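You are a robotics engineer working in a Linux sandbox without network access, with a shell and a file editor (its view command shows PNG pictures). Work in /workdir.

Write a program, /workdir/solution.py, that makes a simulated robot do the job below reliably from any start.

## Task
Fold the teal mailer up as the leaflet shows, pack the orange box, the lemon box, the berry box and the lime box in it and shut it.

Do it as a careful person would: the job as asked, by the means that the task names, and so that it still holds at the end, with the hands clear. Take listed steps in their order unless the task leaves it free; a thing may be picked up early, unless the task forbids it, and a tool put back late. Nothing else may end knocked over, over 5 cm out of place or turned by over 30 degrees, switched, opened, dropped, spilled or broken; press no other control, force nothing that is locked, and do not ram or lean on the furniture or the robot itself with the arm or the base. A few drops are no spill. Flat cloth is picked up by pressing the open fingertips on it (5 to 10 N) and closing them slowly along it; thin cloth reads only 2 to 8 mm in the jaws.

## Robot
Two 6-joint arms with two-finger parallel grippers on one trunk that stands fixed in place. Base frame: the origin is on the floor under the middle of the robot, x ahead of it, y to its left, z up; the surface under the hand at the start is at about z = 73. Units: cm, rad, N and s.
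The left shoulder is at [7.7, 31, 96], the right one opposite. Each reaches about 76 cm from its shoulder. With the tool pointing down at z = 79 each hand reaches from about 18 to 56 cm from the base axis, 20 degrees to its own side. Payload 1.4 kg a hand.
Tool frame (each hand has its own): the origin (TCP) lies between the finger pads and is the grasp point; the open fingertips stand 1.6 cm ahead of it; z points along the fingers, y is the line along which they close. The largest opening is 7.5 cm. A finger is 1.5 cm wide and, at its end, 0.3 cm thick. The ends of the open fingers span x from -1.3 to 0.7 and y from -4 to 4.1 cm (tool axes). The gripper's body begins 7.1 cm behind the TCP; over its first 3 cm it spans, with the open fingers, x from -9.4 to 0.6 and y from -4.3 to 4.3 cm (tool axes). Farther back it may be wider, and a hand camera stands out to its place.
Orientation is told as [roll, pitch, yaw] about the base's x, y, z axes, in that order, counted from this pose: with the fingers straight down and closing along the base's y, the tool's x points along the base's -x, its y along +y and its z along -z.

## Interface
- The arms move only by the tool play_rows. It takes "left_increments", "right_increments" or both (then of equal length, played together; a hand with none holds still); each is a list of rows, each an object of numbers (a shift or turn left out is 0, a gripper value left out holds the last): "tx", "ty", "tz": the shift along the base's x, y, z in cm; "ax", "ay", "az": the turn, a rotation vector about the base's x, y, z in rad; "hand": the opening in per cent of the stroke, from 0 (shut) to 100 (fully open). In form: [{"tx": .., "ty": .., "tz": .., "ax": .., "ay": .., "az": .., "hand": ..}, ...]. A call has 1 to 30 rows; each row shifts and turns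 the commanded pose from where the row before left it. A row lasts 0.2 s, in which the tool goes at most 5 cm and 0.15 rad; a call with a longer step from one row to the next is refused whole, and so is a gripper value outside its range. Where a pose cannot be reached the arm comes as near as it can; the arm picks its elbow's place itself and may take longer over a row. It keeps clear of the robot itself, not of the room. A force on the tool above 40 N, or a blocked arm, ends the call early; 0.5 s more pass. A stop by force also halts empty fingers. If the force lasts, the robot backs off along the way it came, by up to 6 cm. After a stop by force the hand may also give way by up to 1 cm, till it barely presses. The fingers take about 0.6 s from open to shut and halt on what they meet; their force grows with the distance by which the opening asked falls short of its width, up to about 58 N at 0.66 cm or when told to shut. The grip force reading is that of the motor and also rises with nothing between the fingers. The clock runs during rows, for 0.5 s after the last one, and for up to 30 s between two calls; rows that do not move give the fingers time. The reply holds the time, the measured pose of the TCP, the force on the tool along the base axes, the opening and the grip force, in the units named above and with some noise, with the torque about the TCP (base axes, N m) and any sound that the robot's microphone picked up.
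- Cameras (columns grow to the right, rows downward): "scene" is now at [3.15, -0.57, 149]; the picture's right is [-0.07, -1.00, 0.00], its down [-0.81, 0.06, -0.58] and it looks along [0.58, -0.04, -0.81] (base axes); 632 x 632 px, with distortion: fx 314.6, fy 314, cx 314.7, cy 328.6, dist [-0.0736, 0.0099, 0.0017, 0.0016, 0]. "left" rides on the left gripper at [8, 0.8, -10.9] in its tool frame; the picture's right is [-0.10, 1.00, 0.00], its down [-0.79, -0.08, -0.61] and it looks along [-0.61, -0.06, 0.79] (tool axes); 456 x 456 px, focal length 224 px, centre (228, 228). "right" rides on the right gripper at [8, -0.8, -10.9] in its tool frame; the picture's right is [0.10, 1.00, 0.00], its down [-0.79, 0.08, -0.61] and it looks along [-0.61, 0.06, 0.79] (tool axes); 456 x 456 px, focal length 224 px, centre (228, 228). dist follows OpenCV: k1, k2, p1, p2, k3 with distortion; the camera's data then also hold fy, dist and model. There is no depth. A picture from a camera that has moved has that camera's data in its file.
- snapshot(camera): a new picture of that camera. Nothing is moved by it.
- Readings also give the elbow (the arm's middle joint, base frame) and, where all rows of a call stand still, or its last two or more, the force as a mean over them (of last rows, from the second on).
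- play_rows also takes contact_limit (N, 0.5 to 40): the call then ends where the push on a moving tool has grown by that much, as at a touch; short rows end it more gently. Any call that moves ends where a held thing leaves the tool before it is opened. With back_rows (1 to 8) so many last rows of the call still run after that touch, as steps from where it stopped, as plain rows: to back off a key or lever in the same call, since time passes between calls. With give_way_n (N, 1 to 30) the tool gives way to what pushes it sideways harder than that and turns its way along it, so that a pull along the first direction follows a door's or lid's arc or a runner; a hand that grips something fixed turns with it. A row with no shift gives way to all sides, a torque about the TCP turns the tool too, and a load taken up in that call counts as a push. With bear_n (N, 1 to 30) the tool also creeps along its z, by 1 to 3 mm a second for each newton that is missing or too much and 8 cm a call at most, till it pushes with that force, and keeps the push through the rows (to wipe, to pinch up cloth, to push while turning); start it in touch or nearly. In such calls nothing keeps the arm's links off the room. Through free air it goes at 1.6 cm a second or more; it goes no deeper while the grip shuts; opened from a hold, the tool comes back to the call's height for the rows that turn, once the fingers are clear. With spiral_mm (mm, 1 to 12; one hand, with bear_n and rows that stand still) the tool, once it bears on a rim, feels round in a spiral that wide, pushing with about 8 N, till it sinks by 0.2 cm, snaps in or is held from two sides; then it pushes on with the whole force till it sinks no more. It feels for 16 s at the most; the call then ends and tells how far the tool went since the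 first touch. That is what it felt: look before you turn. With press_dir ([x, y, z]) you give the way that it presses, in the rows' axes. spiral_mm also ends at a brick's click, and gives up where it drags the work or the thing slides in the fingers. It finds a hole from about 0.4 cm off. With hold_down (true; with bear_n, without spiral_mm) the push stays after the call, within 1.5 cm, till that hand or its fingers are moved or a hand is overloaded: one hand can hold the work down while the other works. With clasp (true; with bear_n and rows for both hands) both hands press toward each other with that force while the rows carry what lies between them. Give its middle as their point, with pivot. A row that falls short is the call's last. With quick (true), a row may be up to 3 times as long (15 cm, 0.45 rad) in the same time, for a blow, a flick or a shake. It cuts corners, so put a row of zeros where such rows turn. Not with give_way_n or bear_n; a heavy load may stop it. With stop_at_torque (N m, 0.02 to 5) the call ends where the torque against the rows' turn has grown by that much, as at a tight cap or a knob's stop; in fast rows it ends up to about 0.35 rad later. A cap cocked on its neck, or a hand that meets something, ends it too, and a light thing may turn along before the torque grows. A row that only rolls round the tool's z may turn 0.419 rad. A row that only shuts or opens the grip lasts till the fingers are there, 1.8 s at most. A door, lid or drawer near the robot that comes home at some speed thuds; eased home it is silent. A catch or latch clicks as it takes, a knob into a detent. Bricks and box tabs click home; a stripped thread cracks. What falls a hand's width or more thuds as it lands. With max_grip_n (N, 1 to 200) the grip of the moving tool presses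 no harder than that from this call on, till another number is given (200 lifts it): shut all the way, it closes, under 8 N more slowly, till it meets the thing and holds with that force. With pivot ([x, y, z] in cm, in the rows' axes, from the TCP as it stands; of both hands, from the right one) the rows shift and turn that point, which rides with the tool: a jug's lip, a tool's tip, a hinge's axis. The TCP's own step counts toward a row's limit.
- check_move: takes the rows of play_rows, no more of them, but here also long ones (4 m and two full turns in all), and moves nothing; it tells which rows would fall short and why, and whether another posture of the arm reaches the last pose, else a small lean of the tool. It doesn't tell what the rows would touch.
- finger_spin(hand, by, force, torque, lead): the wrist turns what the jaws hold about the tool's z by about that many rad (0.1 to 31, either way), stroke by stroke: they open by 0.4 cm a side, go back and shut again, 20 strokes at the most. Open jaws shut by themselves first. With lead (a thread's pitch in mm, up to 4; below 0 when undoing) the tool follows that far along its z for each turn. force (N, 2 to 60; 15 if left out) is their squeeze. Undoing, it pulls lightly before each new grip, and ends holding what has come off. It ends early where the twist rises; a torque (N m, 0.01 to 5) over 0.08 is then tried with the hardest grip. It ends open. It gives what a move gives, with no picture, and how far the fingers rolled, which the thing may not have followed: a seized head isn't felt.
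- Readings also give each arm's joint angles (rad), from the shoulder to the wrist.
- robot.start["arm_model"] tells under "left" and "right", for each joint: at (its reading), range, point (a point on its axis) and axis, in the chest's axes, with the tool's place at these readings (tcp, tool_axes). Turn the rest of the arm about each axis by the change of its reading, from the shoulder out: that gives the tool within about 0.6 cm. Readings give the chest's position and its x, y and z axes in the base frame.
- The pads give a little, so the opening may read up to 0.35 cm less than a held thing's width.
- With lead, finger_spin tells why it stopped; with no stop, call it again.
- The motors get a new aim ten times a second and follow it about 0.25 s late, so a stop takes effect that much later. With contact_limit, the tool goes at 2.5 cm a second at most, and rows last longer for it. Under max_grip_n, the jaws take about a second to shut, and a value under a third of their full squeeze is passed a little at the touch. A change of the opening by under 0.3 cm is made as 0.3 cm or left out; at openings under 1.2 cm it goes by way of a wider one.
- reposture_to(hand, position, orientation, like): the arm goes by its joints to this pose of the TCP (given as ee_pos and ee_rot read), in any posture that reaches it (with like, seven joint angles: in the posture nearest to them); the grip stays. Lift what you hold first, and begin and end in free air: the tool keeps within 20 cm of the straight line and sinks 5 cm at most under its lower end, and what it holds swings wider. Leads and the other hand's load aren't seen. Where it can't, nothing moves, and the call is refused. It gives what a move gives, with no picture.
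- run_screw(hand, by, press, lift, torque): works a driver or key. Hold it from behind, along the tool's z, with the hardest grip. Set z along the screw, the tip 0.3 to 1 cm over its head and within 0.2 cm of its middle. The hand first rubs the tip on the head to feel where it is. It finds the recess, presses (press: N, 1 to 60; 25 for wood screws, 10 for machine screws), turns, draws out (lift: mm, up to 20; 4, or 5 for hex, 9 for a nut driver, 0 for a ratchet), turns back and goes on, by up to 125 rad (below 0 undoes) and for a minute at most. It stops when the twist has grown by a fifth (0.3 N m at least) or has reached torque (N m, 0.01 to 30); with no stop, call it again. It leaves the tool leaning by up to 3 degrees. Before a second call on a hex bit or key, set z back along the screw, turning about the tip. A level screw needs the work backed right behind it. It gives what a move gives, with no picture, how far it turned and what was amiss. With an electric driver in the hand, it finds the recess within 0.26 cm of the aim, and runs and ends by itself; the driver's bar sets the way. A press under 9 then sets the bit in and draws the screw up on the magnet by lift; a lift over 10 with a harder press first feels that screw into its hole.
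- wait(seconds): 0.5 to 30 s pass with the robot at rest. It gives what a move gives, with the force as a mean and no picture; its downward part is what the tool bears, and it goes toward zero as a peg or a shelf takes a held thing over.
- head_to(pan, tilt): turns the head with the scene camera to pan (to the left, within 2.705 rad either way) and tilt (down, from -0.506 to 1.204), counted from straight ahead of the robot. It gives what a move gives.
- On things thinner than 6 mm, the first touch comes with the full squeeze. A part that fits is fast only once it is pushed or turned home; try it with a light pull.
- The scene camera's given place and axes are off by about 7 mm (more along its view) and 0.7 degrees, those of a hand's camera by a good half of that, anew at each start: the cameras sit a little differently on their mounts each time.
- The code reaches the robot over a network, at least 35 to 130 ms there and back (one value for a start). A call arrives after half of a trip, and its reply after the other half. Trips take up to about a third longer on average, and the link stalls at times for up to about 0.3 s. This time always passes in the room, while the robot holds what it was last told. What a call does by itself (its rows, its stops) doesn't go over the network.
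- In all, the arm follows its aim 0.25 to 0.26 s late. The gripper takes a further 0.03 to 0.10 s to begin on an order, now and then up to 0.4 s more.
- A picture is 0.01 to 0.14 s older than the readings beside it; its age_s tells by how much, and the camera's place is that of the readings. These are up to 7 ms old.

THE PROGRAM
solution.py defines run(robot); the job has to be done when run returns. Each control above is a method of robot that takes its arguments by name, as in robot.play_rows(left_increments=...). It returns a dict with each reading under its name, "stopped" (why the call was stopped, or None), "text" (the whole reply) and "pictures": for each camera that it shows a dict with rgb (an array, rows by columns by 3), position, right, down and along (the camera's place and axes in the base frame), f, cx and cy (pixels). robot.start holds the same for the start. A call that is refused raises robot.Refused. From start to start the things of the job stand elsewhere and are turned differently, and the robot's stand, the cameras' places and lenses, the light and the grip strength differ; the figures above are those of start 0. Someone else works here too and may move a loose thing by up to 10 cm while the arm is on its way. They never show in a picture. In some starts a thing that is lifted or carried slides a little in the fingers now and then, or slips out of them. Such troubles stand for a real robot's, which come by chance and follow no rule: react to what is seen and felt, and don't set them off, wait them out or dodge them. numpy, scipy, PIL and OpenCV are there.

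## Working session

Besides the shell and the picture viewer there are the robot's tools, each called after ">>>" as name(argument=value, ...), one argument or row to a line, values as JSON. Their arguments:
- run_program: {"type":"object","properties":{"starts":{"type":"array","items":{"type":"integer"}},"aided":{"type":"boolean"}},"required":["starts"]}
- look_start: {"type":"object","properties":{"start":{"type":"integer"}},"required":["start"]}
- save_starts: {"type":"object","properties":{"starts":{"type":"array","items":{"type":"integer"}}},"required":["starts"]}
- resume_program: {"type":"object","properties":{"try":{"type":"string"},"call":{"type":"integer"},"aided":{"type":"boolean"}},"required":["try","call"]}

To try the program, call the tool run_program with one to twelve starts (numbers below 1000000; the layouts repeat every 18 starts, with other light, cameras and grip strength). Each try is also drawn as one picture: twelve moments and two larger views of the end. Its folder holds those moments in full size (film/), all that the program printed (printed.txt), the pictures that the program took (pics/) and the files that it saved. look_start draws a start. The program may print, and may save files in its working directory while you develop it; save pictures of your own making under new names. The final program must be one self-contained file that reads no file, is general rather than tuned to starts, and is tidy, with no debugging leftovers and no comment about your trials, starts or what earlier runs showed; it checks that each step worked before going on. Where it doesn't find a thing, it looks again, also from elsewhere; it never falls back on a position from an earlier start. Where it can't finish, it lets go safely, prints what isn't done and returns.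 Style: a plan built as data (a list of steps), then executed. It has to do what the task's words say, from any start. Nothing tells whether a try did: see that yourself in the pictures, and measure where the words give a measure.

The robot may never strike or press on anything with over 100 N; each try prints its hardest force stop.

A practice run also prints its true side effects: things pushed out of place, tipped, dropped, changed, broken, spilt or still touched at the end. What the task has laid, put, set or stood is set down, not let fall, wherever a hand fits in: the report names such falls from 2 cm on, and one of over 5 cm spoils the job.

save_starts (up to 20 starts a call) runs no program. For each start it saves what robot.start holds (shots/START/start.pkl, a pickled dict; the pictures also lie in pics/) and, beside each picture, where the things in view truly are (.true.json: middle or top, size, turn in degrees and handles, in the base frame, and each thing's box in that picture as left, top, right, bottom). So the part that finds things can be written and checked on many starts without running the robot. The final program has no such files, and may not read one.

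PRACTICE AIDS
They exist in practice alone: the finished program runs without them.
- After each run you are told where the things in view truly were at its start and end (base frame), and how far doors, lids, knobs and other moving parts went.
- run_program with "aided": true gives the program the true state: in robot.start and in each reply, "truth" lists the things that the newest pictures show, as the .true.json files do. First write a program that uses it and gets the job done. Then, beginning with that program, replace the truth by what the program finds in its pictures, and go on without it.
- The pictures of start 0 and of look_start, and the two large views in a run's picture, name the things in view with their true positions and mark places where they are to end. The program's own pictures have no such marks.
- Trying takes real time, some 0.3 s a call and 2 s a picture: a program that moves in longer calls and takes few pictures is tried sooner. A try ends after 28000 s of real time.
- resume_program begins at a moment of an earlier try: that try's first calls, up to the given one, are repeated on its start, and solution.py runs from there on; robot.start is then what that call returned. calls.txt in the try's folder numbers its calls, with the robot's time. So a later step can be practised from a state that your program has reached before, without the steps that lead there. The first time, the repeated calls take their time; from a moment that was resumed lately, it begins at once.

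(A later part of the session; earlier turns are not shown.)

```bash
cd /workdir && cat src/c_robot.py src/d_cal.py src/d_watch.py
```

```text
# ---------------------------------------------------------------- the arms

TIP = np.array([0.0, 0.0, 1.6])                 # end of the shut fingers, tool frame
STROKE = 7.5
STIFFNESS = np.array([80.0, 70.0, 80.0, 10.0, 10.0, 10.0])              # N m / rad
FRICTION = np.array([0.004, 0.014, 0.0125, 0.009, 0.007, 0.0065])       # rad that a joint trails by
BACKLASH = np.array([0.0025, 0.001, 0.001, 0.001, 0.0017, 0.0015])      # rad that a link trails its motor by
SAG = np.array([0.0, -0.005, 0.003, 0.003, 0.0, 0.0])
BODY_LIMITS = (([0.0, 0.0, -21.6], 23.0), ([10.0, 0.0, -12.5], 18.5))   # wrist and camera: least x
LEAST_ELBOW = 0.35                                                      # rad; a straighter arm is too soft
MIDDLE = np.array([0.6, 0.6, 1.6, 0.9, 1.57, 0.0])                      # a posture to start searches from


class Pose:
    """Where the fingertip is to be, the tool's axes, and the force (N) and torque (N cm) it is to exert there.

    pace is the way (cm) per row on the straight line to this pose; with None the joints swing straight there.
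    """

    def __init__(self, tip, axes, force=(0, 0, 0), opening=None, pace=2.0):
        self.tip, self.axes, self.opening, self.pace = np.array(tip, float), axes, opening, pace
        self.force = np.r_[force, np.zeros(6 - len(force))]

    def shifted(self, shift, force=(0, 0, 0), opening=None, pace=2.0):
        return Pose(self.tip + shift, self.axes, force, opening, pace)

    @property
    def room(self):
        """How much nearer to the robot's chest the wrist and the camera may come."""
        return min((self.tip + self.axes @ point)[0] - least for point, least in BODY_LIMITS)

    def backed(self, way):
        """This pose drawn back along the fingers, as far as the robot's chest allows."""
        shift = -way * self.axes[:, 2]
        shift[0] = max(shift[0], min(-self.room, 0))
        return self.shifted(shift, opening=self.opening)

    def swung(self):
        return self.shifted(0, opening=self.opening, pace=None)

    def toward(self, other, share):
        axes = turn(share * turn_vector(other.axes @ self.axes.T)) @ self.axes
        return Pose(self.tip + share * (other.tip - self.tip), axes,
                    self.force + share * (other.force - self.force), other.opening)

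    def rows_to(self, other, pace):
        """How many rows the way to another pose takes."""
        angle = np.linalg.norm(turn_vector(other.axes @ self.axes.T))
        return max(np.linalg.norm(other.tip - self.tip) / pace, angle / min(0.13, 0.04 + 0.045 * pace),
                   np.linalg.norm(other.force[:3] - self.force[:3]) / 8)


class Arm:
    """One arm: its calibration, its readings and what it was last told."""

    def __init__(self, start, side):
        self.side, self.chain = side, Chain(start, side)
        self.true, self.mount, self.limits = self.chain, np.zeros(6), self.chain.limits.copy()
        self.limits[2, 0] = LEAST_ELBOW
        self.read(start)
        self.forget_aim()

    def read(self, reply):
        self.joints = np.array(reply[f"{self.side}_joint angles"], float)[JOINTS]
        self.opening = reply[f"{self.side}_opening"]
        self.told = (np.array(reply[f"{self.side}_ee_pos"], float), read_rotation(reply[f"{self.side}_ee_rot"]))

    def forget_aim(self):
        """Take the arm's present place for its aim, as the robot does after a stop."""
        self.aim = self.told
        self.wanted, self.lead, self.trim = self.joints.copy(), np.zeros(6), np.zeros(6)
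        self.force = np.zeros(6)

    def pose_at(self, joints):
        tcp, axes = self.true.pose(joints)
        return Pose(tcp + axes @ TIP, axes)

    @property
    def pose(self):
        return self.pose_at(self.joints)

    @property
    def goal(self):
        return self.pose_at(self.wanted).shifted(0, self.force)

    def solve(self, pose, near=None, margin=0.03):
        """The joint readings for a pose, or None where it is out of reach."""
        q, miss = self.true.solve(pose.tip - pose.axes @ TIP, pose.axes, MIDDLE if near is None else near)
        low, high = self.limits.T
        return q if miss < 0.05 and (q > low + margin).all() and (q < high - margin).all() else None

    def reaches(self, poses, margin=0.1):
        return all(pose.room > 0 and self.solve(pose, margin=margin) is not None for pose in poses)

    def easy_axes(self, points):
        """The most upright axes, the camera toward the shoulder, in which the fingertip gets to all the points."""
        away = np.mean(points, 0) - self.chain.points[0]
        yaw = np.degrees(np.arctan2(-away[1], -away[0]))
        for pitch in (0, 10, 20, 30, 38):
            axes = tool_axes(yaw, pitch)
            if self.reaches((Pose(point, axes) for point in points), 0.2):
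                break
        return axes

    def tip_jacobian(self, joints):
        tcp, tool, points, axes = self.true.links(joints)
        return np.c_[np.cross(axes, tcp + tool @ TIP - points), axes].T

    def track(self, poses):
        """(joints, force, opening) for each row of the way through the poses."""
        rows, last, joints = [], self.goal, self.wanted
        for pose in poses:
            if pose.pace is None:
                first, joints = joints, self.reach(pose)
                way = [self.pose_at(first + k / 8 * (joints - first)) for k in range(9)]
                count = 1 + int(8 * max(a.rows_to(b, 4.0) for a, b in zip(way, way[1:])))
                rows += [(first + k / count * (joints - first), pose.force, pose.opening) for k in range(1, count + 1)]
            else:
                count = 1 + int(last.rows_to(pose, pose.pace))
                for k in range(1, count + 1):
                    between = last.toward(pose, k / count)
                    joints = self.reach(between, joints)
                    rows.append((joints, between.force, between.opening))
            last = pose
        return rows

    def reach(self, pose, near=None):
        """The joint readings for a pose; at the end of a joint's range the hand leans a little instead."""
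        def misses(joints):
            reached = self.pose_at(joints)
            return np.r_[reached.tip - pose.tip, 2 * turn_vector(reached.axes @ pose.axes.T)]

        joints = self.solve(pose, near)
        if joints is None:
            low, high = self.limits.T + [[0.03], [-0.03]]
            guess, _ = self.true.solve(pose.tip - pose.axes @ TIP, pose.axes, MIDDLE if near is None else near)
            joints = least_squares(misses, np.clip(guess, low, high), bounds=(low, high), max_nfev=12).x
            if np.linalg.norm(misses(joints)) > 0.45:
                raise Trouble(f"the {self.side} hand cannot reach {pose.tip.round(1)}")
        return joints

    def advance(self, joints, force):
        """Move the aim so that the joints come to these angles against friction and a force; gives the step."""
        self.lead = np.clip(self.lead + 3 * (joints - self.wanted), -FRICTION, FRICTION)
        self.wanted, self.force = joints, force
        bend = self.tip_jacobian(joints).T @ force / 100 / STIFFNESS
        low, high = self.chain.limits.T
        aim = self.chain.pose(np.clip(joints + self.lead + self.trim + bend - SAG, low + 0.01, high - 0.01))
        step = np.r_[aim[0] - self.aim[0], turn_vector(aim[1] @ self.aim[1].T)]
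        self.aim = aim
        return step


def row_at(rows, share):
    """The row of (joints, force, opening) at a share of the way through a track."""
    place = max(share * len(rows) - 1, 0)
    (joints, force, _), after = rows[int(place)], rows[min(int(np.ceil(place)), len(rows) - 1)]
    return joints + place % 1 * (after[0] - joints), force + place % 1 * (after[1] - force), after[2]


class Rig:
    """The robot: moves the calibrated arms and takes pictures."""

    def __init__(self, robot):
        self.robot = robot
        self.arms = {side: Arm(robot.start, side) for side in SIDES}
        self.errors = np.zeros(40)          # of the scene camera and of both arms, as calibrated
        self.reply, self.clicks = robot.start, 0

    def take(self, reply):
        self.reply = reply
        self.clicks += "click" in str(reply.get("heard"))
        for arm in self.arms.values():
            arm.read(reply)

    def play(self, tracks, holding=False, **options):
        """Play rows of (joints, force, opening), for one arm or for both at once."""
        count = max(len(rows) for rows in tracks.values())
        waiting = [{side: row_at(rows, (k + 1) / count) for side, rows in tracks.items()} for k in range(count)]
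        while waiting:
            played, done = {side: [] for side in tracks}, []
            for number, rows in enumerate(waiting):
                if len(done) > 24:
                    break
                steps = {side: self.arms[side].advance(*row[:2]) for side, row in rows.items()}
                parts = 1 + int(max(max(np.linalg.norm(s[:3]) / 4.9, np.linalg.norm(s[3:]) / 0.148)
                                    for s in steps.values()))
                done += [number + 1] * parts
                for side, step in steps.items():
                    row = dict(zip(("tx", "ty", "tz", "ax", "ay", "az"), map(float, step / parts)))
                    if rows[side][2] is not None:
                        row["hand"] = float(np.clip(100 * rows[side][2] / STROKE, 0, 100))
                    played[side] += [row] * parts
            self.take(self.robot.play_rows(**{f"{side}_increments": rows for side, rows in played.items()}, **options))
            stop = self.reply["stopped"]
            if stop and "left the tool" in stop and not holding:
                for side in tracks:
                    self.arms[side].aim = self.arms[side].told
                waiting = waiting[done[int(re.search(r"row (\d+)", stop).group(1)) - 1] - 1:]
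            elif stop:
                for side in tracks:
                    self.arms[side].forget_aim()
                raise Trouble(f"a move was cut short: {stop}")
            elif "out of reach" in self.reply["text"]:
                raise Trouble("a pose was out of reach")
            else:
                waiting = waiting[done[-1]:]

    def move(self, side, *poses, **options):
        self.move_both({side: poses}, **options)

    def wait(self, seconds):
        self.take(self.robot.wait(seconds=seconds))

    def move_both(self, paths, **options):
        for side, poses in paths.items():
            if poses[0].pace is None:
                self.arms[side].trim = np.zeros(6)
        self.play({side: self.arms[side].track(poses) for side, poses in paths.items()}, **options)

    def move_together(self, stages):
        """Move hands through lists of poses, stage by stage, so that they begin and end each stage at once."""
        for paths in zip(*stages.values()):
            self.move_both(dict(zip(stages, paths)))

    def settle(self, *sides, within=0.12, tries=3):
        """Take out what the free hands still miss their goals by."""
        for _ in range(tries):
            arms = [self.arms[side] for side in sides]
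            arms = [arm for arm in arms if np.linalg.norm(arm.pose.tip - arm.goal.tip) > within]
            if not arms:
                return
            for arm in arms:
                miss = arm.wanted - arm.joints
                moving = np.abs(miss) > 0.0015
                arm.trim = np.clip(np.where(moving, arm.trim + miss * 0.8, arm.trim), -2 * FRICTION, 2 * FRICTION)
                arm.lead = np.where(moving & (miss * arm.lead < 0), 0.6 * FRICTION * np.sign(miss), arm.lead)
            self.play({arm.side: [(arm.wanted, arm.force, None)] for arm in arms})

    def follow(self, side, poses):
        """Lead a hand through poses under a load, making up for each miss by force; gives the force added last."""
        extra = np.zeros(3)
        for pose in poses:
            pose.force[:3] += extra
            self.move(side, pose)
            extra = np.clip(extra + 1.3 * (pose.tip - self.arms[side].pose.tip), -3, 3)
        return extra

    def lower(self, side):
        """Let a hand down till it touches something."""
        way = self.arms[side].pose.tip[2] - TABLE_Z - 1.2
        self.take(self.robot.play_rows(**{f"{side}_increments": [{"tz": -way / 12}] * 12}, contact_limit=6))

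    def free(self, sides):
        """Open the jaws and draw the hands back from wherever they are."""
        rows = {}
        for side in sides:
            arm = self.arms[side]
            step = (arm.pose.backed(8).tip - arm.pose.tip + 2 * UP) / 5
            rows[f"{side}_increments"] = ([{"hand": 100 * min(arm.opening + 2, STROKE) / STROKE}] * 4
                                          + [dict(zip(("tx", "ty", "tz"), map(float, step)))] * 5)
        self.take(self.robot.play_rows(**rows))

    def aim_anew(self, side):
        """Have the robot take a free hand's place for its aim."""
        self.arms[side].forget_aim()
        self.take(self.robot.reposture_to(hand=side, position=list(self.reply[f"{side}_ee_pos"]), like=list(
            self.reply[f"{side}_joint angles"]), orientation=list(self.reply[f"{side}_ee_rot"])))

    def look(self, camera):
        picture = self.robot.snapshot(camera=camera)["pictures"][camera]
        view = View(camera, picture)
        if camera in self.arms:
            view.ride_on(self.arms[camera])
        self.place_camera(view)
        return view

    def place_camera(self, view):
        """Put a view's camera where the calibration has it."""
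        position, axes = view.told
        if view.camera in self.arms:
            arm = self.arms[view.camera]
            tcp, tool = arm.true.pose(view.joints)
            view.position, view.axes = tcp + tool @ (position + arm.mount[:3]), tool @ turn(arm.mount[3:]) @ axes
        else:
            view.position, view.axes = position + self.errors[:3], turn(self.errors[3:6]) @ axes


def tool_axes(yaw, pitch=0.0, lean=0.0, toward=0.0):
    """Fingers down with the camera on the side `yaw`, that side dipped by `pitch`, then leaned to point `toward`."""
    side = about(UP, toward) @ [1.0, 0.0, 0.0]
    return about(np.cross(side, UP), lean) @ about(UP, yaw) @ about([0, 1, 0], pitch) @ np.diag([1.0, -1.0, -1.0])


class Stance:
    """A way to hold a hand at the mailer. Places and angles are written for the right hand, mirrored for the left."""

    def __init__(self, mailer, side, yaw=0.0, pitch=0.0, lean=0.0, toward=90.0):
        sign, axes = SIDES[side], tool_axes(yaw, pitch, lean, toward)
        self.origin, self.frame = mailer.origin, mailer.axes * [sign, 1, 1]
        self.axes = self.frame @ axes * [1, sign, 1]
        self.corner = 0.55 * np.clip(pitch / 10, -1, 1) * self.axes[:, 0]      # the fingertip's lower corner
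        self.across = -self.frame @ axes[:, 1]

    def at(self, point, force=(0, 0, 0), opening=None, pace=2.0, finger=0.0):
        """The pose with the fingertip, or a finger that far along the jaws' line, at a point (u, v, height)."""
        lever, force = self.corner + finger * self.across, self.frame @ np.asarray(force, float)
        return Pose(self.origin + self.frame @ np.asarray(point, float) - lever, self.axes,
                    np.r_[force, np.cross(lever, force)], opening, pace)


FINGERTIPS = np.array([[0.5, -4.03, 1.6], [0.5, 4.03, 1.6]])      # open, tool frame


def fingertip_misses(views):
    """Where the open fingertips show in one hand's pictures, as a function of its camera's mount error."""
    view = copy.copy(views[0])
    bright = np.max([other.smooth.max(2) for other in views], 0)
    position, axes = view.position, view.axes = view.told
    found = []
    for tip in FINGERTIPS:
        column, row = view.project(tip).astype(int)
        patch = cv2.resize(bright[row - 20:row + 40, column - 30:column + 30], None, fx=4, fy=4)
        dark = np.percentile(patch, 3)
        mask = patch < dark + 0.4 * (np.percentile(patch[:120], 50) - dark)
        _, labels, stats, _ = cv2.connectedComponentsWithStats(mask.astype(np.uint8))
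        rows, columns = np.nonzero(labels == 1 + stats[1:, cv2.CC_STAT_AREA].argmax())
        top = np.array([columns[rows < rows.min() + 8].mean(), rows.min()])
        found.append((top + 0.5) / 4 - 0.5 + [column - 30, row - 20])

    def misses(mount):
        view.position, view.axes = position + mount[:3], turn(mount[3:]) @ axes
        return (view.project(FINGERTIPS) - found).ravel()

    return misses


def calibrate(rig, sightings):
    """Fit the arms' and cameras' errors to pictures of the flat blank; gives the blank's last place.

    Each sighting is a list of the blank's rough place and the views of it there.
    """
    arms, views = list(rig.arms.values()), [view for _, *views in sightings for view in views]
    tips = [fingertip_misses([view for view in views if view.camera == arm.side]) for arm in arms]
    per_arm = np.r_[[0.02] * 6, 0.8, 0.5, 0.4, 0.012, 0.012, [0.3] * 3, [0.006] * 3]
    spreads = np.r_[[0.6] * 3, [0.01] * 3, per_arm, per_arm, [3.0, 3.0, 5.0] * len(sightings)]

    def unpack(x):
        rig.errors = x[:40]
        for arm, errors in zip(arms, x[6:40].reshape(2, -1)):
            arm.true, arm.mount = arm.chain.adjusted(errors[:6], errors[6:9], errors[9:11]), errors[11:]
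        for view in views:
            rig.place_camera(view)
        return [moved for (mailer, *seen), shift in zip(sightings, x[40:].reshape(-1, 3))
                for moved in [mailer.moved(PLACE, shift)] * len(seen)]

    def fingertips(_):
        return np.concatenate([4 * soften(misses(arm.mount), 1.5) for arm, misses in zip(arms, tips)])

    reaches = [8, 4, 2.5, 2] if rig.errors.any() else [24, 14, 8, 4, 2.5, 2]
    x, misses = fit_outline(views, unpack, np.r_[rig.errors, np.zeros(len(spreads) - 40)], spreads, reaches, fingertips)
    return unpack(x)[-1], misses


# ---------------------------------------------------------------- keeping track of things

CENTRE = np.array([0.0, 6.0, 0.15])     # middle of the flat blank's upper face
SURVEY = [((0, 0, 17), (-90, 0, 0, 0)), ((10, 0, 12), (30, 20, 0, 0)), ((6, -2, 11), (-120, 0, 25, 180))]
FREE_GRIP = 30


class Watcher:
    """Knows where the mailer, the boxes and the table are, and where the hands wait."""

    def __init__(self, robot):
        self.rig = Rig(robot)
        self.mailer = self.table = self.scene = None
        self.boxes, self.sightings, self.touching, self.latched = {}, [], set(), set()

    def wait_at(self, poses):
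        poses = {side: [pose] for side, pose in poses.items() if self.rig.arms[side].goal.rows_to(pose, 1) > 1
                 or self.rig.arms[side].opening < STROKE - 0.5}
        if poses:
            self.rig.move_both(poses, max_grip_n=FREE_GRIP)

    def rest(self, *sides):
        """Take hands out of the scene camera's view of the table."""
        self.wait_at({side: Pose([27, -41 * SIDES[side], 99], tool_axes(-135 * SIDES[side]), opening=STROKE, pace=None)
                      for side in sides})

    def lookout(self, side):
        """The pose from which a hand's camera sees the mailer end on."""
        return Stance(self.table.places["upright"], side, -15, 35).at([20, -3, 16], opening=STROKE, pace=None)

    def look_out(self, *sides):
        self.wait_at({side: self.lookout(side) for side in sides})

    def survey(self):
        """Look at the flat blank from all round, and calibrate the arms and cameras on it."""
        rig = self.rig
        rig.take(rig.robot.head_to(pan=0, tilt=1.0))
        self.rest(*SIDES)
        self.scene = rig.look("scene")
        self.mailer, share = find_blank(self.scene)
        if share < 0.5:
            raise Trouble("the flat mailer does not show")
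        x, y, _ = self.mailer.place(CENTRE)
        middle, views = Mailer({"x": np.clip(x - 6, 35, 41), "y": np.clip(y, -8, 8), "yaw": -90}), [self.scene]
        for side, arm in rig.arms.items():
            poses = [Stance(middle, side, *stance).at(point, opening=STROKE, pace=None) for point, stance in SURVEY]
            for pose in poses + ([self.lookout(side)] if self.table else []):
                if arm.solve(pose) is not None:
                    rig.move(side, pose)
                    views.append(rig.look(side))
            self.rest(side)
        self.confirm()
        self.mailer, _ = calibrate(rig, self.sightings + [[self.mailer, *views]])
        self.sightings.append([self.mailer, *views])
        self.boxes = find_boxes(self.scene)
        self.table = self.table or Table(self.scene, self.mailer, self.boxes)

    def confirm(self):
        """Make sure that the mailer still lies where it was last seen."""
        teal = cv2.erode(np.uint8(self.scene.cyan > TEAL), np.ones((3, 3))) & self.scene.cover(self.mailer)
        if (teal & (self.rig.look("scene").yellow > WOOD)).sum() > 0.02 * teal.sum():
            raise Trouble("the mailer has moved")

    def see(self, expected):
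        """Find the mailer anew, knowing which creases have been worked on and what they should have come to."""
        self.look_out(*SIDES)
        views = [self.rig.look(camera) for camera in ("scene", *SIDES)]
        fixed = [f"{side} {part}" for side in self.latched for part in ("outer", "rim", "inner", "front ear", "back ear")]
        fixed += ["front", "back"] * (len(self.latched) == 2)
        self.scene, self.mailer = views[0], fit_mailer(views, self.mailer, expected, dict.fromkeys(fixed, 90.0))
        self.latched = {side for side in SIDES if self.mailer[f"{side} outer"] > 76
                        and self.mailer[f"{side} rim"] + self.mailer[f"{side} inner"] > 150}
```

```bash
cd /workdir && cat src/a_geom.py && cat dev/harness.py dev/sum.py dev/film.py
```

```text
import copy
import itertools
import re
from collections import namedtuple
from contextlib import contextmanager

import cv2
import numpy as np
from scipy.ndimage import map_coordinates
from scipy.optimize import least_squares
from scipy.spatial import cKDTree
from scipy.spatial.transform import Rotation

SIDES = {"left": -1, "right": 1}        # sign of each hand's side along the mailer's length
TABLE_Z = 73.0
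UP = np.array([0.0, 0.0, 1.0])


class Trouble(Exception):
    """A step could not be done."""


# ---------------------------------------------------------------- geometry

def turn(vector):
    return cv2.Rodrigues(np.asarray(vector, float))[0]


def turn_vector(matrix):
    return Rotation.from_matrix(matrix).as_rotvec()


def about(axis, degrees):
    return turn(np.asarray(axis, float) * np.radians(degrees))


def unit(vector):
    vector = np.asarray(vector, float)
    return vector / np.linalg.norm(vector, axis=-1, keepdims=True)


def wrap(degrees, period=360.0):
    return (degrees + period / 2) % period - period / 2


FINGERS_DOWN = np.diag([-1.0, 1.0, -1.0])


def read_rotation(angles):
    return Rotation.from_euler("xyz", angles).as_matrix() @ FINGERS_DOWN


# ---------------------------------------------------------------- the mailer
# Flat coordinates (cm): u along the floor's length, v toward the lid, w out of the inner face.

CARD = 0.16
WALL = 5.0              # height of the walls
HALF_V = 4.89           # creases of the front and back wall
EAR_U = 8.05            # creases of the ears
SIDE_U = 8.28           # creases of the outer side walls
LID_U = 7.46            # creases of the lid's wings
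LID = 9.58              # depth of the lid


def _panels():
    """name: (parent, point on the crease, crease axis, outline), parents first."""
    def both(half):
        return half + [(-u, v) for u, v in reversed(half)]

    notch = [(1.1 * np.cos(a), -9.9 + 1.05 * np.sin(a)) for a in np.radians([70, 35, 0])]
    panels = {
        "floor": (None, (0, 0), (1, 0), both([(SIDE_U, -HALF_V), (SIDE_U, HALF_V)])),
        "front": ("floor", (0, -HALF_V), (-1, 0), both(notch + [(EAR_U, -9.9), (EAR_U, -HALF_V)])),
        "back": ("floor", (0, HALF_V), (1, 0), both([(EAR_U, HALF_V), (EAR_U, 9.89)])),
        "lid": ("back", (0, 9.89), (1, 0), both([(LID_U, 9.89), (LID_U, 19.47)])),
        "tuck": ("lid", (0, 19.47), (1, 0),
                 both([(7.0, 19.47), (7.0, 22.0), (6.75, 22.95), (6.0, 23.7), (5.0, 23.95)])),
    }
    ear = [(EAR_U, 5.08), (12.15, 5.08), (12.5, 5.45), (12.5, 8.05), (10.2, 9.6), (EAR_U, 9.72)]
    right = {
        "front ear": ("front", EAR_U, [(u, -v) for u, v in reversed(ear)]),
        "back ear": ("back", EAR_U, ear),
        "outer": ("floor", SIDE_U, [(SIDE_U, -4.9), (13.29, -4.9), (13.29, 4.9), (SIDE_U, 4.9)]),
        "rim": ("{} outer", 13.29, [(13.29, -4.65), (13.76, -4.65), (13.76, 4.65), (13.29, 4.65)]),
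        "inner": ("{} rim", 13.76, [(13.76, -4.62), (18.58, -4.32), (18.58, 4.32), (13.76, 4.62)]),
        "wing": ("lid", LID_U, [(LID_U, 10.0), (8.7, 10.5), (9.7, 11.3), (10.7, 12.5),
                                (11.58, 14.1), (11.58, 17.6), (LID_U, 19.0)]),
    }
    for side, s in SIDES.items():
        for name, (parent, crease, outline) in right.items():
            outline = [(s * u, v) for u, v in outline][::s]
            panels[f"{side} {name}"] = (parent.format(side), (s * crease, 0), (0, -s), outline)
    return {name: (parent, np.r_[point, 0.0], np.r_[axis, 0.0], np.c_[outline, np.zeros(len(outline))])
            for name, (parent, point, axis, outline) in panels.items()}


PANELS = _panels()
PLACE = ("x", "y", "yaw")


class Mailer:
    """Where the mailer lies (x, y, yaw) and how far each crease is folded, all angles in degrees."""

    def __init__(self, values):
        self.values = {name: 0.0 for name in PANELS if name != "floor"} | values

    def __getitem__(self, key):
        return self.values[key]

    def but(self, changes):
        return Mailer(self.values | changes)

    def moved(self, keys, steps):
        return self.but({key: self[key] + step for key, step in zip(keys, steps)})

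    @property
    def axes(self):
        return about(UP, self["yaw"])

    @property
    def origin(self):
        return np.array([self["x"], self["y"], TABLE_Z])

    def place(self, point):
        """From the mailer's axes (u, v, height over the table) to the base frame."""
        return np.asarray(point, float) @ self.axes.T + self.origin

    def local(self, point):
        return (np.asarray(point, float) - self.origin) @ self.axes

    def frames(self):
        """For each panel, the rotation and shift that take its flat coordinates to the base frame."""
        frames = {"floor": (self.axes, self.origin + UP * CARD / 2)}
        for name, (parent, point, axis, _) in PANELS.items():
            if parent:
                rot, shift = frames[parent]
                fold = about(axis, self[name])
                frames[name] = (rot @ fold, shift + rot @ (point - fold @ point))
        return frames

    def outlines(self):
        return {name: PANELS[name][3] @ rot.T + shift for name, (rot, shift) in self.frames().items()}


# ---------------------------------------------------------------- arm kinematics

JOINTS = [0, 1, 3, 4, 5, 6]


class Chain:
    """The six joints of one arm."""

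    def __init__(self, start, side):
        model = start["arm_model"][side]
        chest = np.array(start["chest position"], float)
        self.zero = np.array(model["at"])[JOINTS]
        self.limits = np.array(model["range"])[JOINTS]
        self.points = np.array(model["point"])[JOINTS] + chest
        self.axes = unit(np.array(model["axis"])[JOINTS])
        self.tcp = np.array(model["tcp"]) + chest
        self.tool = Rotation.from_matrix(np.array(model["tool_axes"]).T).as_matrix()

    def adjusted(self, offsets, shift, tilt):
        """This chain with offsets in its joints, and with its shoulder shifted and tilted."""
        chain, rot, shoulder = copy.copy(self), turn(np.r_[tilt, 0.0]), self.points[0]
        chain.zero, chain.axes, chain.tool = self.zero - offsets, self.axes @ rot.T, rot @ self.tool
        chain.points, chain.tcp = ((p - shoulder) @ rot.T + shoulder + shift for p in (self.points, self.tcp))
        return chain

    def links(self, q):
        """The TCP, the tool's axes, and a point and the direction of each joint's axis."""
        rot, shift, points, axes = np.eye(3), np.zeros(3), [], []
        for point, axis, angle in zip(self.points, self.axes, q - self.zero):
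            points.append(rot @ point + shift)
            axes.append(rot @ axis)
            step = turn(axis * angle)
            shift = shift + rot @ (point - step @ point)
            rot = rot @ step
        return rot @ self.tcp + shift, rot @ self.tool, np.array(points), np.array(axes)

    def pose(self, q):
        return self.links(q)[:2]

    def solve(self, position, rotation, q, lever=20.0):
        """Joint angles near q for a pose, and by how much (cm) they miss it."""
        for _ in range(60):
            tcp, tool, points, axes = self.links(q)
            miss = np.r_[position - tcp, lever * cv2.Rodrigues(rotation @ tool.T)[0].ravel()]
            if np.linalg.norm(miss) < 0.005:
                break
            jac = np.vstack([np.cross(axes, tcp - points).T, lever * axes.T])
            step = np.linalg.solve(jac.T @ jac + 0.5 * np.eye(6), jac.T @ miss)
            q = q + step * min(1.0, 0.4 / np.abs(step).max())
        return q, np.linalg.norm(miss)


import sys
GAUGE=[0,np.zeros(3),np.zeros(3)]
def gauged(t):
    t={k:v for k,v in t.items() if k!='tilt'}; p=about(UP,GAUGE[0])@(np.array([t['x'],t['y'],0])-GAUGE[1])+GAUGE[2]
    return Mailer(t|dict(x=p[0],y=p[1],yaw=t['yaw']+GAUGE[0]))
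_calibrate=calibrate
def calibrate(rig,sightings):
    m,mi=_calibrate(rig,sightings)
    if TRUTH:
        GAUGE[:]=wrap(m['yaw']-TRUTH['yaw']),np.array([TRUTH['x'],TRUTH['y'],0]),np.array([m['x'],m['y'],0])
    say('cal',[(len(k),round(float(np.median(abs(k))),2)) if len(k) else 0 for k in mi],np.round(GAUGE[0],1),(GAUGE[2]-GAUGE[1]).round(1))
    return m,mi
def say(*a):
    with open('log.txt','a') as f: print(*a,file=f)
_fit=globals().get('fit_mailer'); LAST={}
def fit_mailer(views,mailer,expected,fixed):
    with open('see.pkl','ab') as f: pickle.dump(dict(n=ROBOT[0].n,tag=TAG[0],before=mailer.values,expected=expected,fixed=fixed,truth=gauged(TRUTH).values if TRUTH else None),f)
    m=gauged(TRUTH) if CHEAT else _fit(views,mailer,expected,fixed)
    ch={k:v for k,v in m.values.items() if abs(v-LAST.get(k,0))>(0.3 if k in 'xy' else 1.5) or k in expected}; LAST.update(m.values)
    s=' '.join(f'{ab(k)}={x:.{1 if k in "xy" else 0}f}' for k,x in ch.items())
    if TRUTH and not CHEAT:
        FRESH={k for f in SEEN[-3:] for k in f}
        t=gauged(TRUTH); s+=' ERR '+' '.join(f'{ab(k)}{wrap(m[k]-x):+.{1 if k in ("x","y","yaw") else 0}f}' for k,x in t.values.items() if k in FRESH and k not in fixed and abs(wrap(m[k]-x))>(0.25 if k in 'xy' else 1 if k=='yaw' else 4))
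    say('     ->',s); return m
def flat(o):
    if type(o).__name__ in('Job','Rig','Arm','Chain','Mailer','Pose','Table'): return ('@',type(o).__name__,{k:flat(v) if k!='sightings' else [0]*len(v) for k,v in o.__dict__.items() if k not in('robot','reply','scene')})
    if type(o).__name__=='Box': return ('#',*o)
    if isinstance(o,dict): return {k:flat(v) for k,v in o.items()}
    if isinstance(o,list): return [flat(v) for v in o]
    return o
def unflat(o):
    if isinstance(o,tuple) and o and isinstance(o[0],str) and o[0]=='#': return Box(*o[1:])
    if isinstance(o,tuple) and len(o)==3 and isinstance(o[0],str) and o[0]=='@':
        x=object.__new__(globals()[o[1]]); x.__dict__.update({k:unflat(v) for k,v in o[2].items()})
        if o[1]=='Arm': x.limits=x.chain.limits.copy(); x.limits[2,0]=LEAST_ELBOW
        return x
    if isinstance(o,dict): return {k:unflat(v) for k,v in o.items()}
    if isinstance(o,list): return [unflat(v) for v in o]
    return o
ROBOT=[None]; SUM=[]
def _wrap(name):
    f=getattr(Job,name)
    def g(job,*a):
        TAG[0]=' '.join([name,*[x for x in a if isinstance(x,str)]]); SUM.append(TAG[0])
        say(f"[c{ROBOT[0].n} t{job.rig.reply['time_s']:.0f}]",TAG[0])
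        try: return f(job,*a)
        except Exception as e:
            t=ROBOT[0].last['text'] if hasattr(ROBOT[0],'last') else ''; i=t.find('out of reach')
            say('     !!',f'c{ROBOT[0].n}',str(e)[:60],t[i:i+200].split('\n')[0] if i>=0 else ''); raise
    g.__name__=name; return g
_move=Rig.move
def move(rig,side,*poses,**o):
    _move(rig,side,*poses,**o)
    if TAG[0].startswith('lift_edge') and len(poses)>2:
        a=rig.arms[side]; t=truth_of(rig.reply); k=TAG[0][10:]
        with open('log.txt','a') as f: print('  o%.2f z%.2f a%.0f'%(a.opening,a.pose.tip[2]-a.goal.tip[2],t.get(k,np.nan)),end='',file=f)
Rig.move=move
_done={}
def _patch(step):
    act,*a=step.action
    return step._replace(action=(_done.setdefault(act.__name__,_wrap(act.__name__)),*a),needs=tuple(map(_patch,step.needs)))
def run(robot):
    import zlib,collections
    ck=pickle.loads(zlib.decompress(base64.b64decode(CK))) if CK else None
    robot=ROBOT[0]=Counting(robot,ck['n'] if ck else 0); first=0
    if ck:
        job=unflat(ck['job']); job.rig.robot=robot; job.rig.reply=robot.start; first=ck['k']; GAUGE[:]=ck['gauge']; TRUTH.update(ck['truth']); BOXT.update(ck['boxt']); job.scene=job.rig.look('scene')
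    else: job=Job(robot)
    t0=time.process_time()
    for k,step in list(enumerate(PLAN))[first:STOP]:
        open(f'ck{k}.pkl','wb').write(zlib.compress(pickle.dumps(dict(n=robot.n,k=k,job=flat(job),gauge=GAUGE,truth=TRUTH,boxt=BOXT))))
        say(f'== {k} c{robot.n}')
        try: carry_out(job,_patch(step))
        except (Trouble,robot.Refused) as e:
            print('FAILED',k,e); say('FAILED',k,e); break
    else:
        k=len(PLAN[:STOP]); open(f'ck{k}.pkl','wb').write(zlib.compress(pickle.dumps(dict(n=robot.n,k=k,job=flat(job),gauge=GAUGE,truth=TRUTH,boxt=BOXT)))); print('DONE',k)
    job.rest(*SIDES)
    print('c',robot.n,'cpu %.0f'%(time.process_time()-t0),{k:n for k,n in collections.Counter(SUM).items() if n>1})
import sys,glob,re
# sum.py run : one line per start
for d in sorted(glob.glob(f'/workdir/runs/{sys.argv[1]}*'),key=lambda d:int(d.split('start')[1])):
    try: L=open(d+'/log.txt').read()
    except OSError: print(d,'no log'); continue
    out=[]
    for blk in re.split(r'^== ',L,flags=re.M)[1:]:
        k=blk.split()[0]; acts=re.findall(r'^\[c\d+ t\d+\] (\S+)',blk,flags=re.M)
        s=''.join({'slide':'s','park':'p','lift_edge':'L','right_walls':'W','survey':'v'}.get(a,'x') for a in acts)
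        if s not in('x','v',''): out.append(f"{k}:{s}{'!'*blk.count('!!')}")
    P=open(d+'/printed.txt').read().strip().split('\n')
    print(d.split('_start')[1],' '.join(out),'|',' '.join(p for p in P if p.startswith(('FAILED','DONE','Stopped')) or 'Error' in p)[:110],re.findall(r't(\d+)\]',L)[-1:])
exec(open('/workdir/dev/lab.py').read())
# film.py run camera n0 n1 step [cols size x0 y0 w]
a=sys.argv; R=[r for r in records(a[1]) if r['camera']==a[2] and int(a[3])<=r['n']<=int(a[4])][::int(a[5])]
cols,size,x0,y0,w=map(int,a[6:11]) if len(a)>6 else (5,260,212,210,208) if a[2]=='scene' else (5,260,0,0,456)
ims=[]
for r in R:
    im=cv2.resize(view_of(r).rgb[y0:y0+w,x0:x0+w],(size,size),interpolation=cv2.INTER_CUBIC); im=(255*(im/255)**.7).astype(np.uint8)
    cv2.putText(im,str(r['n']),(3,14),0,.5,(255,0,0),1); ims.append(im)
sheet(ims,cols)
```

```bash
cd /workdir && cat runs/115_start6/log.txt | cut -c1-200; ls runs/115_start6; cat dev/rec.py; ls start0/pics
```

```text
== 23 c810
[c810 t1344] tuck_in
    824 r [ 1.  -1.4 12.6] [-0.   0.1  0.1] o4.5 [-2.  5. -0.] x=44.1 y=-0.2 yaw=-85 tuck=74 lid=33
    826 r [ 1.  -2.2 11.4] [-0.   0.4  0.5] o4.5 [-1.  3. -0.] x=44.1 y=-0.2 yaw=-85 tuck=80 lid=38
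    828 r [ 0.9 -2.6 10.7] [-0.1  0.5  0.6] o4.5 [ 1. -0.  1.] x=44.1 y=-0.2 yaw=-85 tuck=80 lid=42
    830 r [ 0.9 -2.6 10.2] [-0.1  0.4  0.4] o4.5 [ 0. -1.  2.] x=44.1 y=-0.2 yaw=-85 tuck=82 lid=45
    832 r [ 1.1 -2.8  9.5] [0. 0. 0.] o4.2 [0. 3. 0.] x=44.1 y=-0.2 yaw=-85 tuck=86 lid=50
    834 r [ 1.1 -2.5  9.3] [0.  0.1 0.1] o3.9 [-1.  2.  0.] x=44.1 y=-0.2 yaw=-85 tuck=98 lid=52
    836 r [ 1.2 -2.4  9.1] [ 0.1 -0.   0.2] o3.6 [-1.  2. -1.] x=44.3 y=-0.1 yaw=-85 tuck=108 lid=52
    838 r [ 1.1 -1.9  8.9] [0.  0.  0.2] o3.1 [1. 0. 2.] x=44.3 y=-0.1 yaw=-85 tuck=122 lid=51
    840 r [ 1.  -1.9  8.4] [-0.1  0.2  0.4] o3.1 [ 3. -1.  4.] x=44.3 y=-0.1 yaw=-85 tuck=125 lid=54
    842 r [ 1.  -2.1  7.7] [-0.1  0.1  0.3] o3.4 [ 1. -1.  3.] x=44.3 y=-0.1 yaw=-85 tuck=122 lid=59
    844 r [ 1.  -2.5  6.8] [-0.1 -0.   0.1] o3.4 [-0.  1.  3.] x=44.4 y=-0.1 yaw=-85 tuck=120 lid=66
    846 r [ 1.  -2.8  6.2] [-0.1 -0.1 -0.1] o3.9 [0. 1. 3.] x=44.4 y=-0.1 yaw=-85 tuck=112 lid=71
    848 r [ 1.  -2.8  6.2] [-0.1  0.1  0.3] o4.2 [ 1. -1.  4.] x=44.4 y=-0.1 yaw=-85 tuck=110 lid=70
    850 r [ 0.9 -2.7  6.6] [-0.   0.3  0.2] o5.1 [-0.  4.  0.] x=43.9 y=-0.3 yaw=-86 tuck=107 lid=67
     -> front=90 back=90 lid=41 tuck=70 lfe=90 lbe=90 lo=90 lr=90 li=90 lw=94 rfe=90 rbe=90 ro=90 rr=90 ri=90 rw=92 x=41.9 y=-2.0 yaw=-88 ERR 
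FAILED 23 could not lead the tuck flap in
calls.txt
ck23.pkl
film
film.png
log.txt
pics
printed.txt
rec.pkl
see.pkl
solution.py


import pickle, time, base64
TRUTH={}; BOXT={}; REC=[]
SHORT={'front wall':'front','back wall':'back','lid':'lid','tuck flap':'tuck'}
for _s in SIDES:
    SHORT.update({f'{_s} front ear':f'{_s} front ear',f'{_s} back ear':f'{_s} back ear',f'{_s} outer wall':f'{_s} outer',f'{_s} wall top':f'{_s} rim',f'{_s} inner wall':f'{_s} inner',f'{_s} lid wing':f'{_s} wing'})
def truth_of(reply):
    v={}
    for t in reply.get('truth') or []:
        if t['name']=='teal mailer': v.update(x=t['centre'][0],y=t['centre'][1],yaw=t['yaw'],tilt=t['tilt'])
        elif t['name'][12:] in SHORT: v[SHORT[t['name'][12:]]]=t['now']
        elif t['name'].endswith(' box'): BOXT[t['name'][:-4]]=(*t['centre'],t['yaw'],t['tilt'])
    return v
def ab(k): return ''.join(w[0] for w in k.split()) if ' ' in k else k
def brief(v): return ' '.join(f'{ab(k)}={x:.{1 if k in "xy" else 0}f}' for k,x in v.items() if abs(x)>=2 or k=='y')
class Counting:
    def __init__(s,robot,n): s.robot,s.n,s.start,s.Refused=robot,n,robot.start,robot.Refused
    def __getattr__(s,k):
        f=getattr(s.robot,k)
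        def g(**kw):
            s.n+=1; r=f(**kw); TRUTH.update(truth_of(r)); s.last=r
            if r.get('stopped') and 'left the tool' not in r['stopped']: say('     STOP',s.n,r['text'][r['text'].find('out of reach'):][:170] if 'reach' in r['stopped'] else r['stopped'][:60],*[(r[h+'_ee_pos'],r[h+'_contact_force'],r[h+'_opening']) for h in SIDES if h+'_increments' in kw])
            if r.get('heard'): say('     heard',s.n,r['heard'])
            return r
        return g
TAG=['']; SEEN=[]
_look=Rig.look
def look(self,camera):
    v=_look(self,camera); p=self.robot.last['pictures'][camera]
    SEEN.append(list(truth_of(self.robot.last)))
    with open('rec.pkl','ab') as f:
        pickle.dump(dict(tag=TAG[0],n=self.robot.n,camera=camera,pic={k:x for k,x in p.items() if k!='rgb'},png=cv2.imencode('.png',p['rgb'])[1],joints=v.joints,told=v.told,
            position=v.position,axes=v.axes,truth=dict(TRUTH),seen=list(truth_of(self.robot.last)),boxes=dict(BOXT),errors=self.errors,
            tool={h:(a.pose.tip,a.pose.axes,a.opening) for h,a in self.arms.items()}),f)
    return v
Rig.look=look
000_left.json
000_left.png
000_right.json
000_right.png
000_scene.json
000_scene.png
```

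```bash
cd /workdir && python3 dev/film.py 115_start6 scene 820 870 1 6 230 240 220 170 && ls runs/115_start6/film; tail -30 runs/115_start6/calls.txt | cut -c1-200
```

```text
00_1343s.png
01_1347s.png
02_1361s.png
03_1364s.png
04_1367s.png
05_1368s.png
06_1372s.png
07_1374s.png
08_1377s.png
09_1379s.png
10_1380s.png
11_1396s.png
828 1365.0 s play_rows
829 1365.1 s snapshot
830 1366.5 s play_rows
831 1366.6 s snapshot
832 1368.4 s play_rows
833 1368.5 s snapshot
834 1370.2 s play_rows
835 1370.2 s snapshot
836 1372.1 s play_rows
837 1372.1 s snapshot
838 1373.8 s play_rows
839 1373.8 s snapshot
840 1375.3 s play_rows
841 1375.3 s snapshot
842 1376.7 s play_rows
843 1376.7 s snapshot
844 1377.8 s play_rows
845 1377.8 s snapshot
846 1378.8 s play_rows
847 1378.8 s snapshot
848 1380.2 s play_rows
849 1380.2 s snapshot
850 1382.1 s play_rows
851 1383.9 s play_rows
852 1386.3 s play_rows
853 1389.3 s play_rows
854 1389.4 s snapshot
855 1389.5 s snapshot
856 1389.6 s snapshot
857 1396.3 s play_rows
```

View /tmp/g.png

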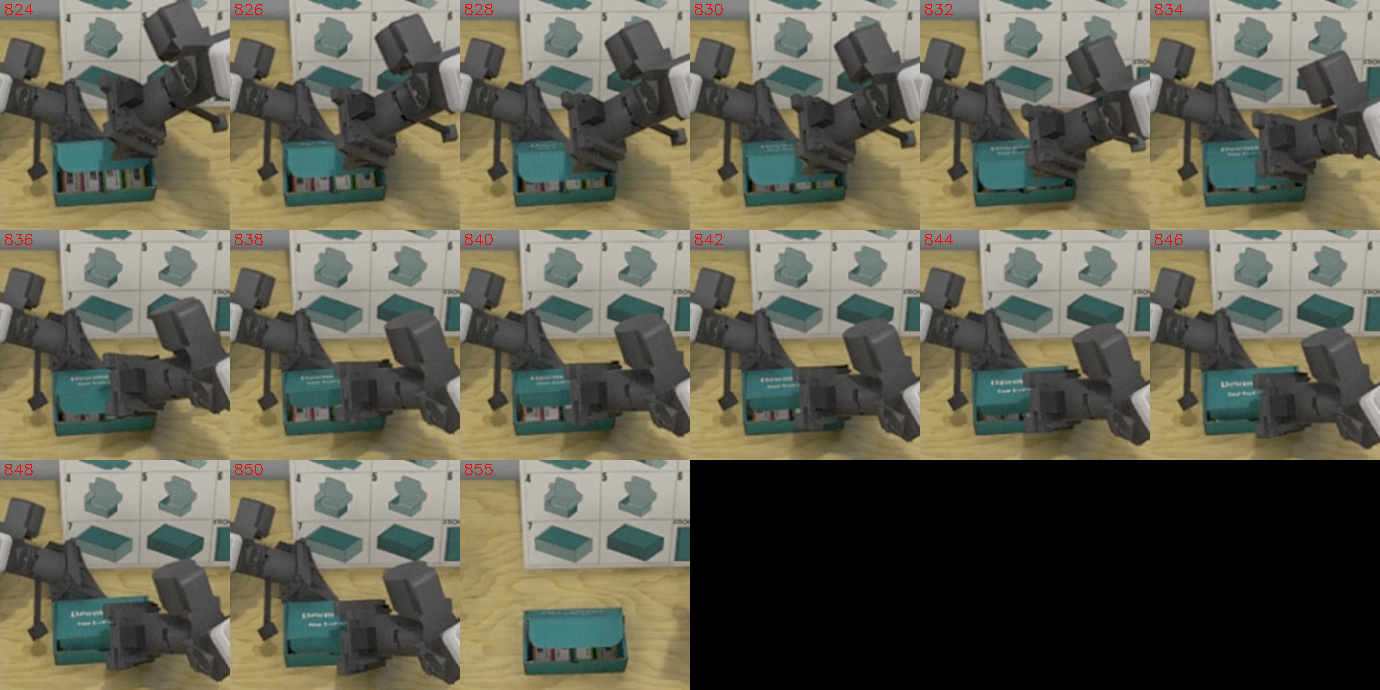

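```bash
cd /workdir && grep -n "BOX" src/b_xboxes.py | head; cat dev/geo.py | head -40; cat dev/peek2.py; cat dev/ed.py
```

```text
5:BOX = np.array([8.2, 3.15, 1.8])
7:BOXES = ("orange", "lemon", "berry", "lime")
38:    label = share("white", rectangle(LABEL - blur, BOX[2])) - share("white", rectangle(LABEL + blur, BOX[2]))
39:    walls = np.vstack([rectangle(BOX[:2], z) for z in (0.3, 0.9, 1.5)])
40:    facing = ((np.abs(walls[:, :2]) > BOX[:2] / 2 - 0.01) & (np.sign(walls[:, :2]) * eye[:2] > BOX[:2] / 2)).any(1)
41:    painted = np.vstack([walls[facing], rectangle((LABEL + BOX[:2]) / 2, BOX[2])])
42:    return (label + share(name, painted) - share(name, rectangle(BOX[:2] + 3.5, BOX[2] / 2))) / 1.5
65:    flat = {colour: view.from_above(maps[colour], xs, ys, TABLE_Z + BOX[2]) for colour in ("white", *BOXES)}
67:    best = {name: (0.0, None) for name in BOXES}
73:        for name in BOXES:
exec(open('/workdir/dev/lab.py').read())
src=open('/workdir/dev/off.py').read(); exec(src[src.index("START="):src.index("import json,glob")])
def allpts(h,pose,op,skip=()):
    C,q=cloud(h,pose,op); return np.vstack([v for k,v in C.items() if k not in skip]),q
def margin(h,q):
    if q is None: return -99
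    lo,hi=ARMS[h].chain.limits.T; lo=lo.copy(); lo[2]=.35; return np.degrees(np.minimum(q-lo,hi-q)).min()
_move2=Rig.move
def move(rig,side,*poses,**o):
    if not TAG[0].startswith(PEEK[0]) or side not in PEEK[2]: return _move2(rig,side,*poses,**o)
    for k in range(0,len(poses),PEEK[1]):
        _move2(rig,side,*poses[k:k+PEEK[1]],**o); t={}; tag=TAG[0]; TAG[0]='peek'
        for c in PEEK[3]: rig.look(c); t.update(truth_of(rig.robot.last))
        TAG[0]=tag; a=rig.arms[side]; m=gauged(TRUTH)
        say('   ',rig.robot.n,side[0],m.local(a.pose.tip).round(1),((a.pose.tip-a.goal.tip)@m.axes).round(1),'o%.1f'%a.opening,(np.array(rig.reply[side+'_contact_force'])@m.axes).round(),brief({k:v for k,v in t.items() if len(PEEK)<5 or k in PEEK[4]}))
Rig.move=move
PEEK=("crease_wing",3,["right","left"],["scene"],("x","y","yaw","lid","left wing","right wing","tilt"))

_mb=Rig.move_both
def mb(rig,paths,**o):
    if not TAG[0].startswith(PEEK[0]) or len(paths)<2: return _mb(rig,paths,**o)
    n=max(map(len,paths.values()))
    for k in range(0,n,2):
        _mb(rig,{h:p[k:k+2] for h,p in paths.items()},**o); t={}; tag=TAG[0]; TAG[0]='peek'
        for c in ('scene','left','right'): rig.look(c); t.update(truth_of(rig.robot.last))
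        TAG[0]=tag; m=gauged(TRUTH)
        say('   ',rig.robot.n,*[f'{m.local(a.pose.tip).round(1)}{((a.pose.tip-a.goal.tip)@m.axes).round(1)} o{a.opening:.1f}' for a in rig.arms.values()],brief({k:v for k,v in t.items() if k in PEEK[4]}))
Rig.move_both=mb
def sub(p,*pairs):
    p='/workdir/'+p; s=open(p).read()
    for a,b in pairs:
        assert s.count(a)==1,(p,a,s.count(a))
        s=s.replace(a,b)
    open(p,'w').write(s)
```

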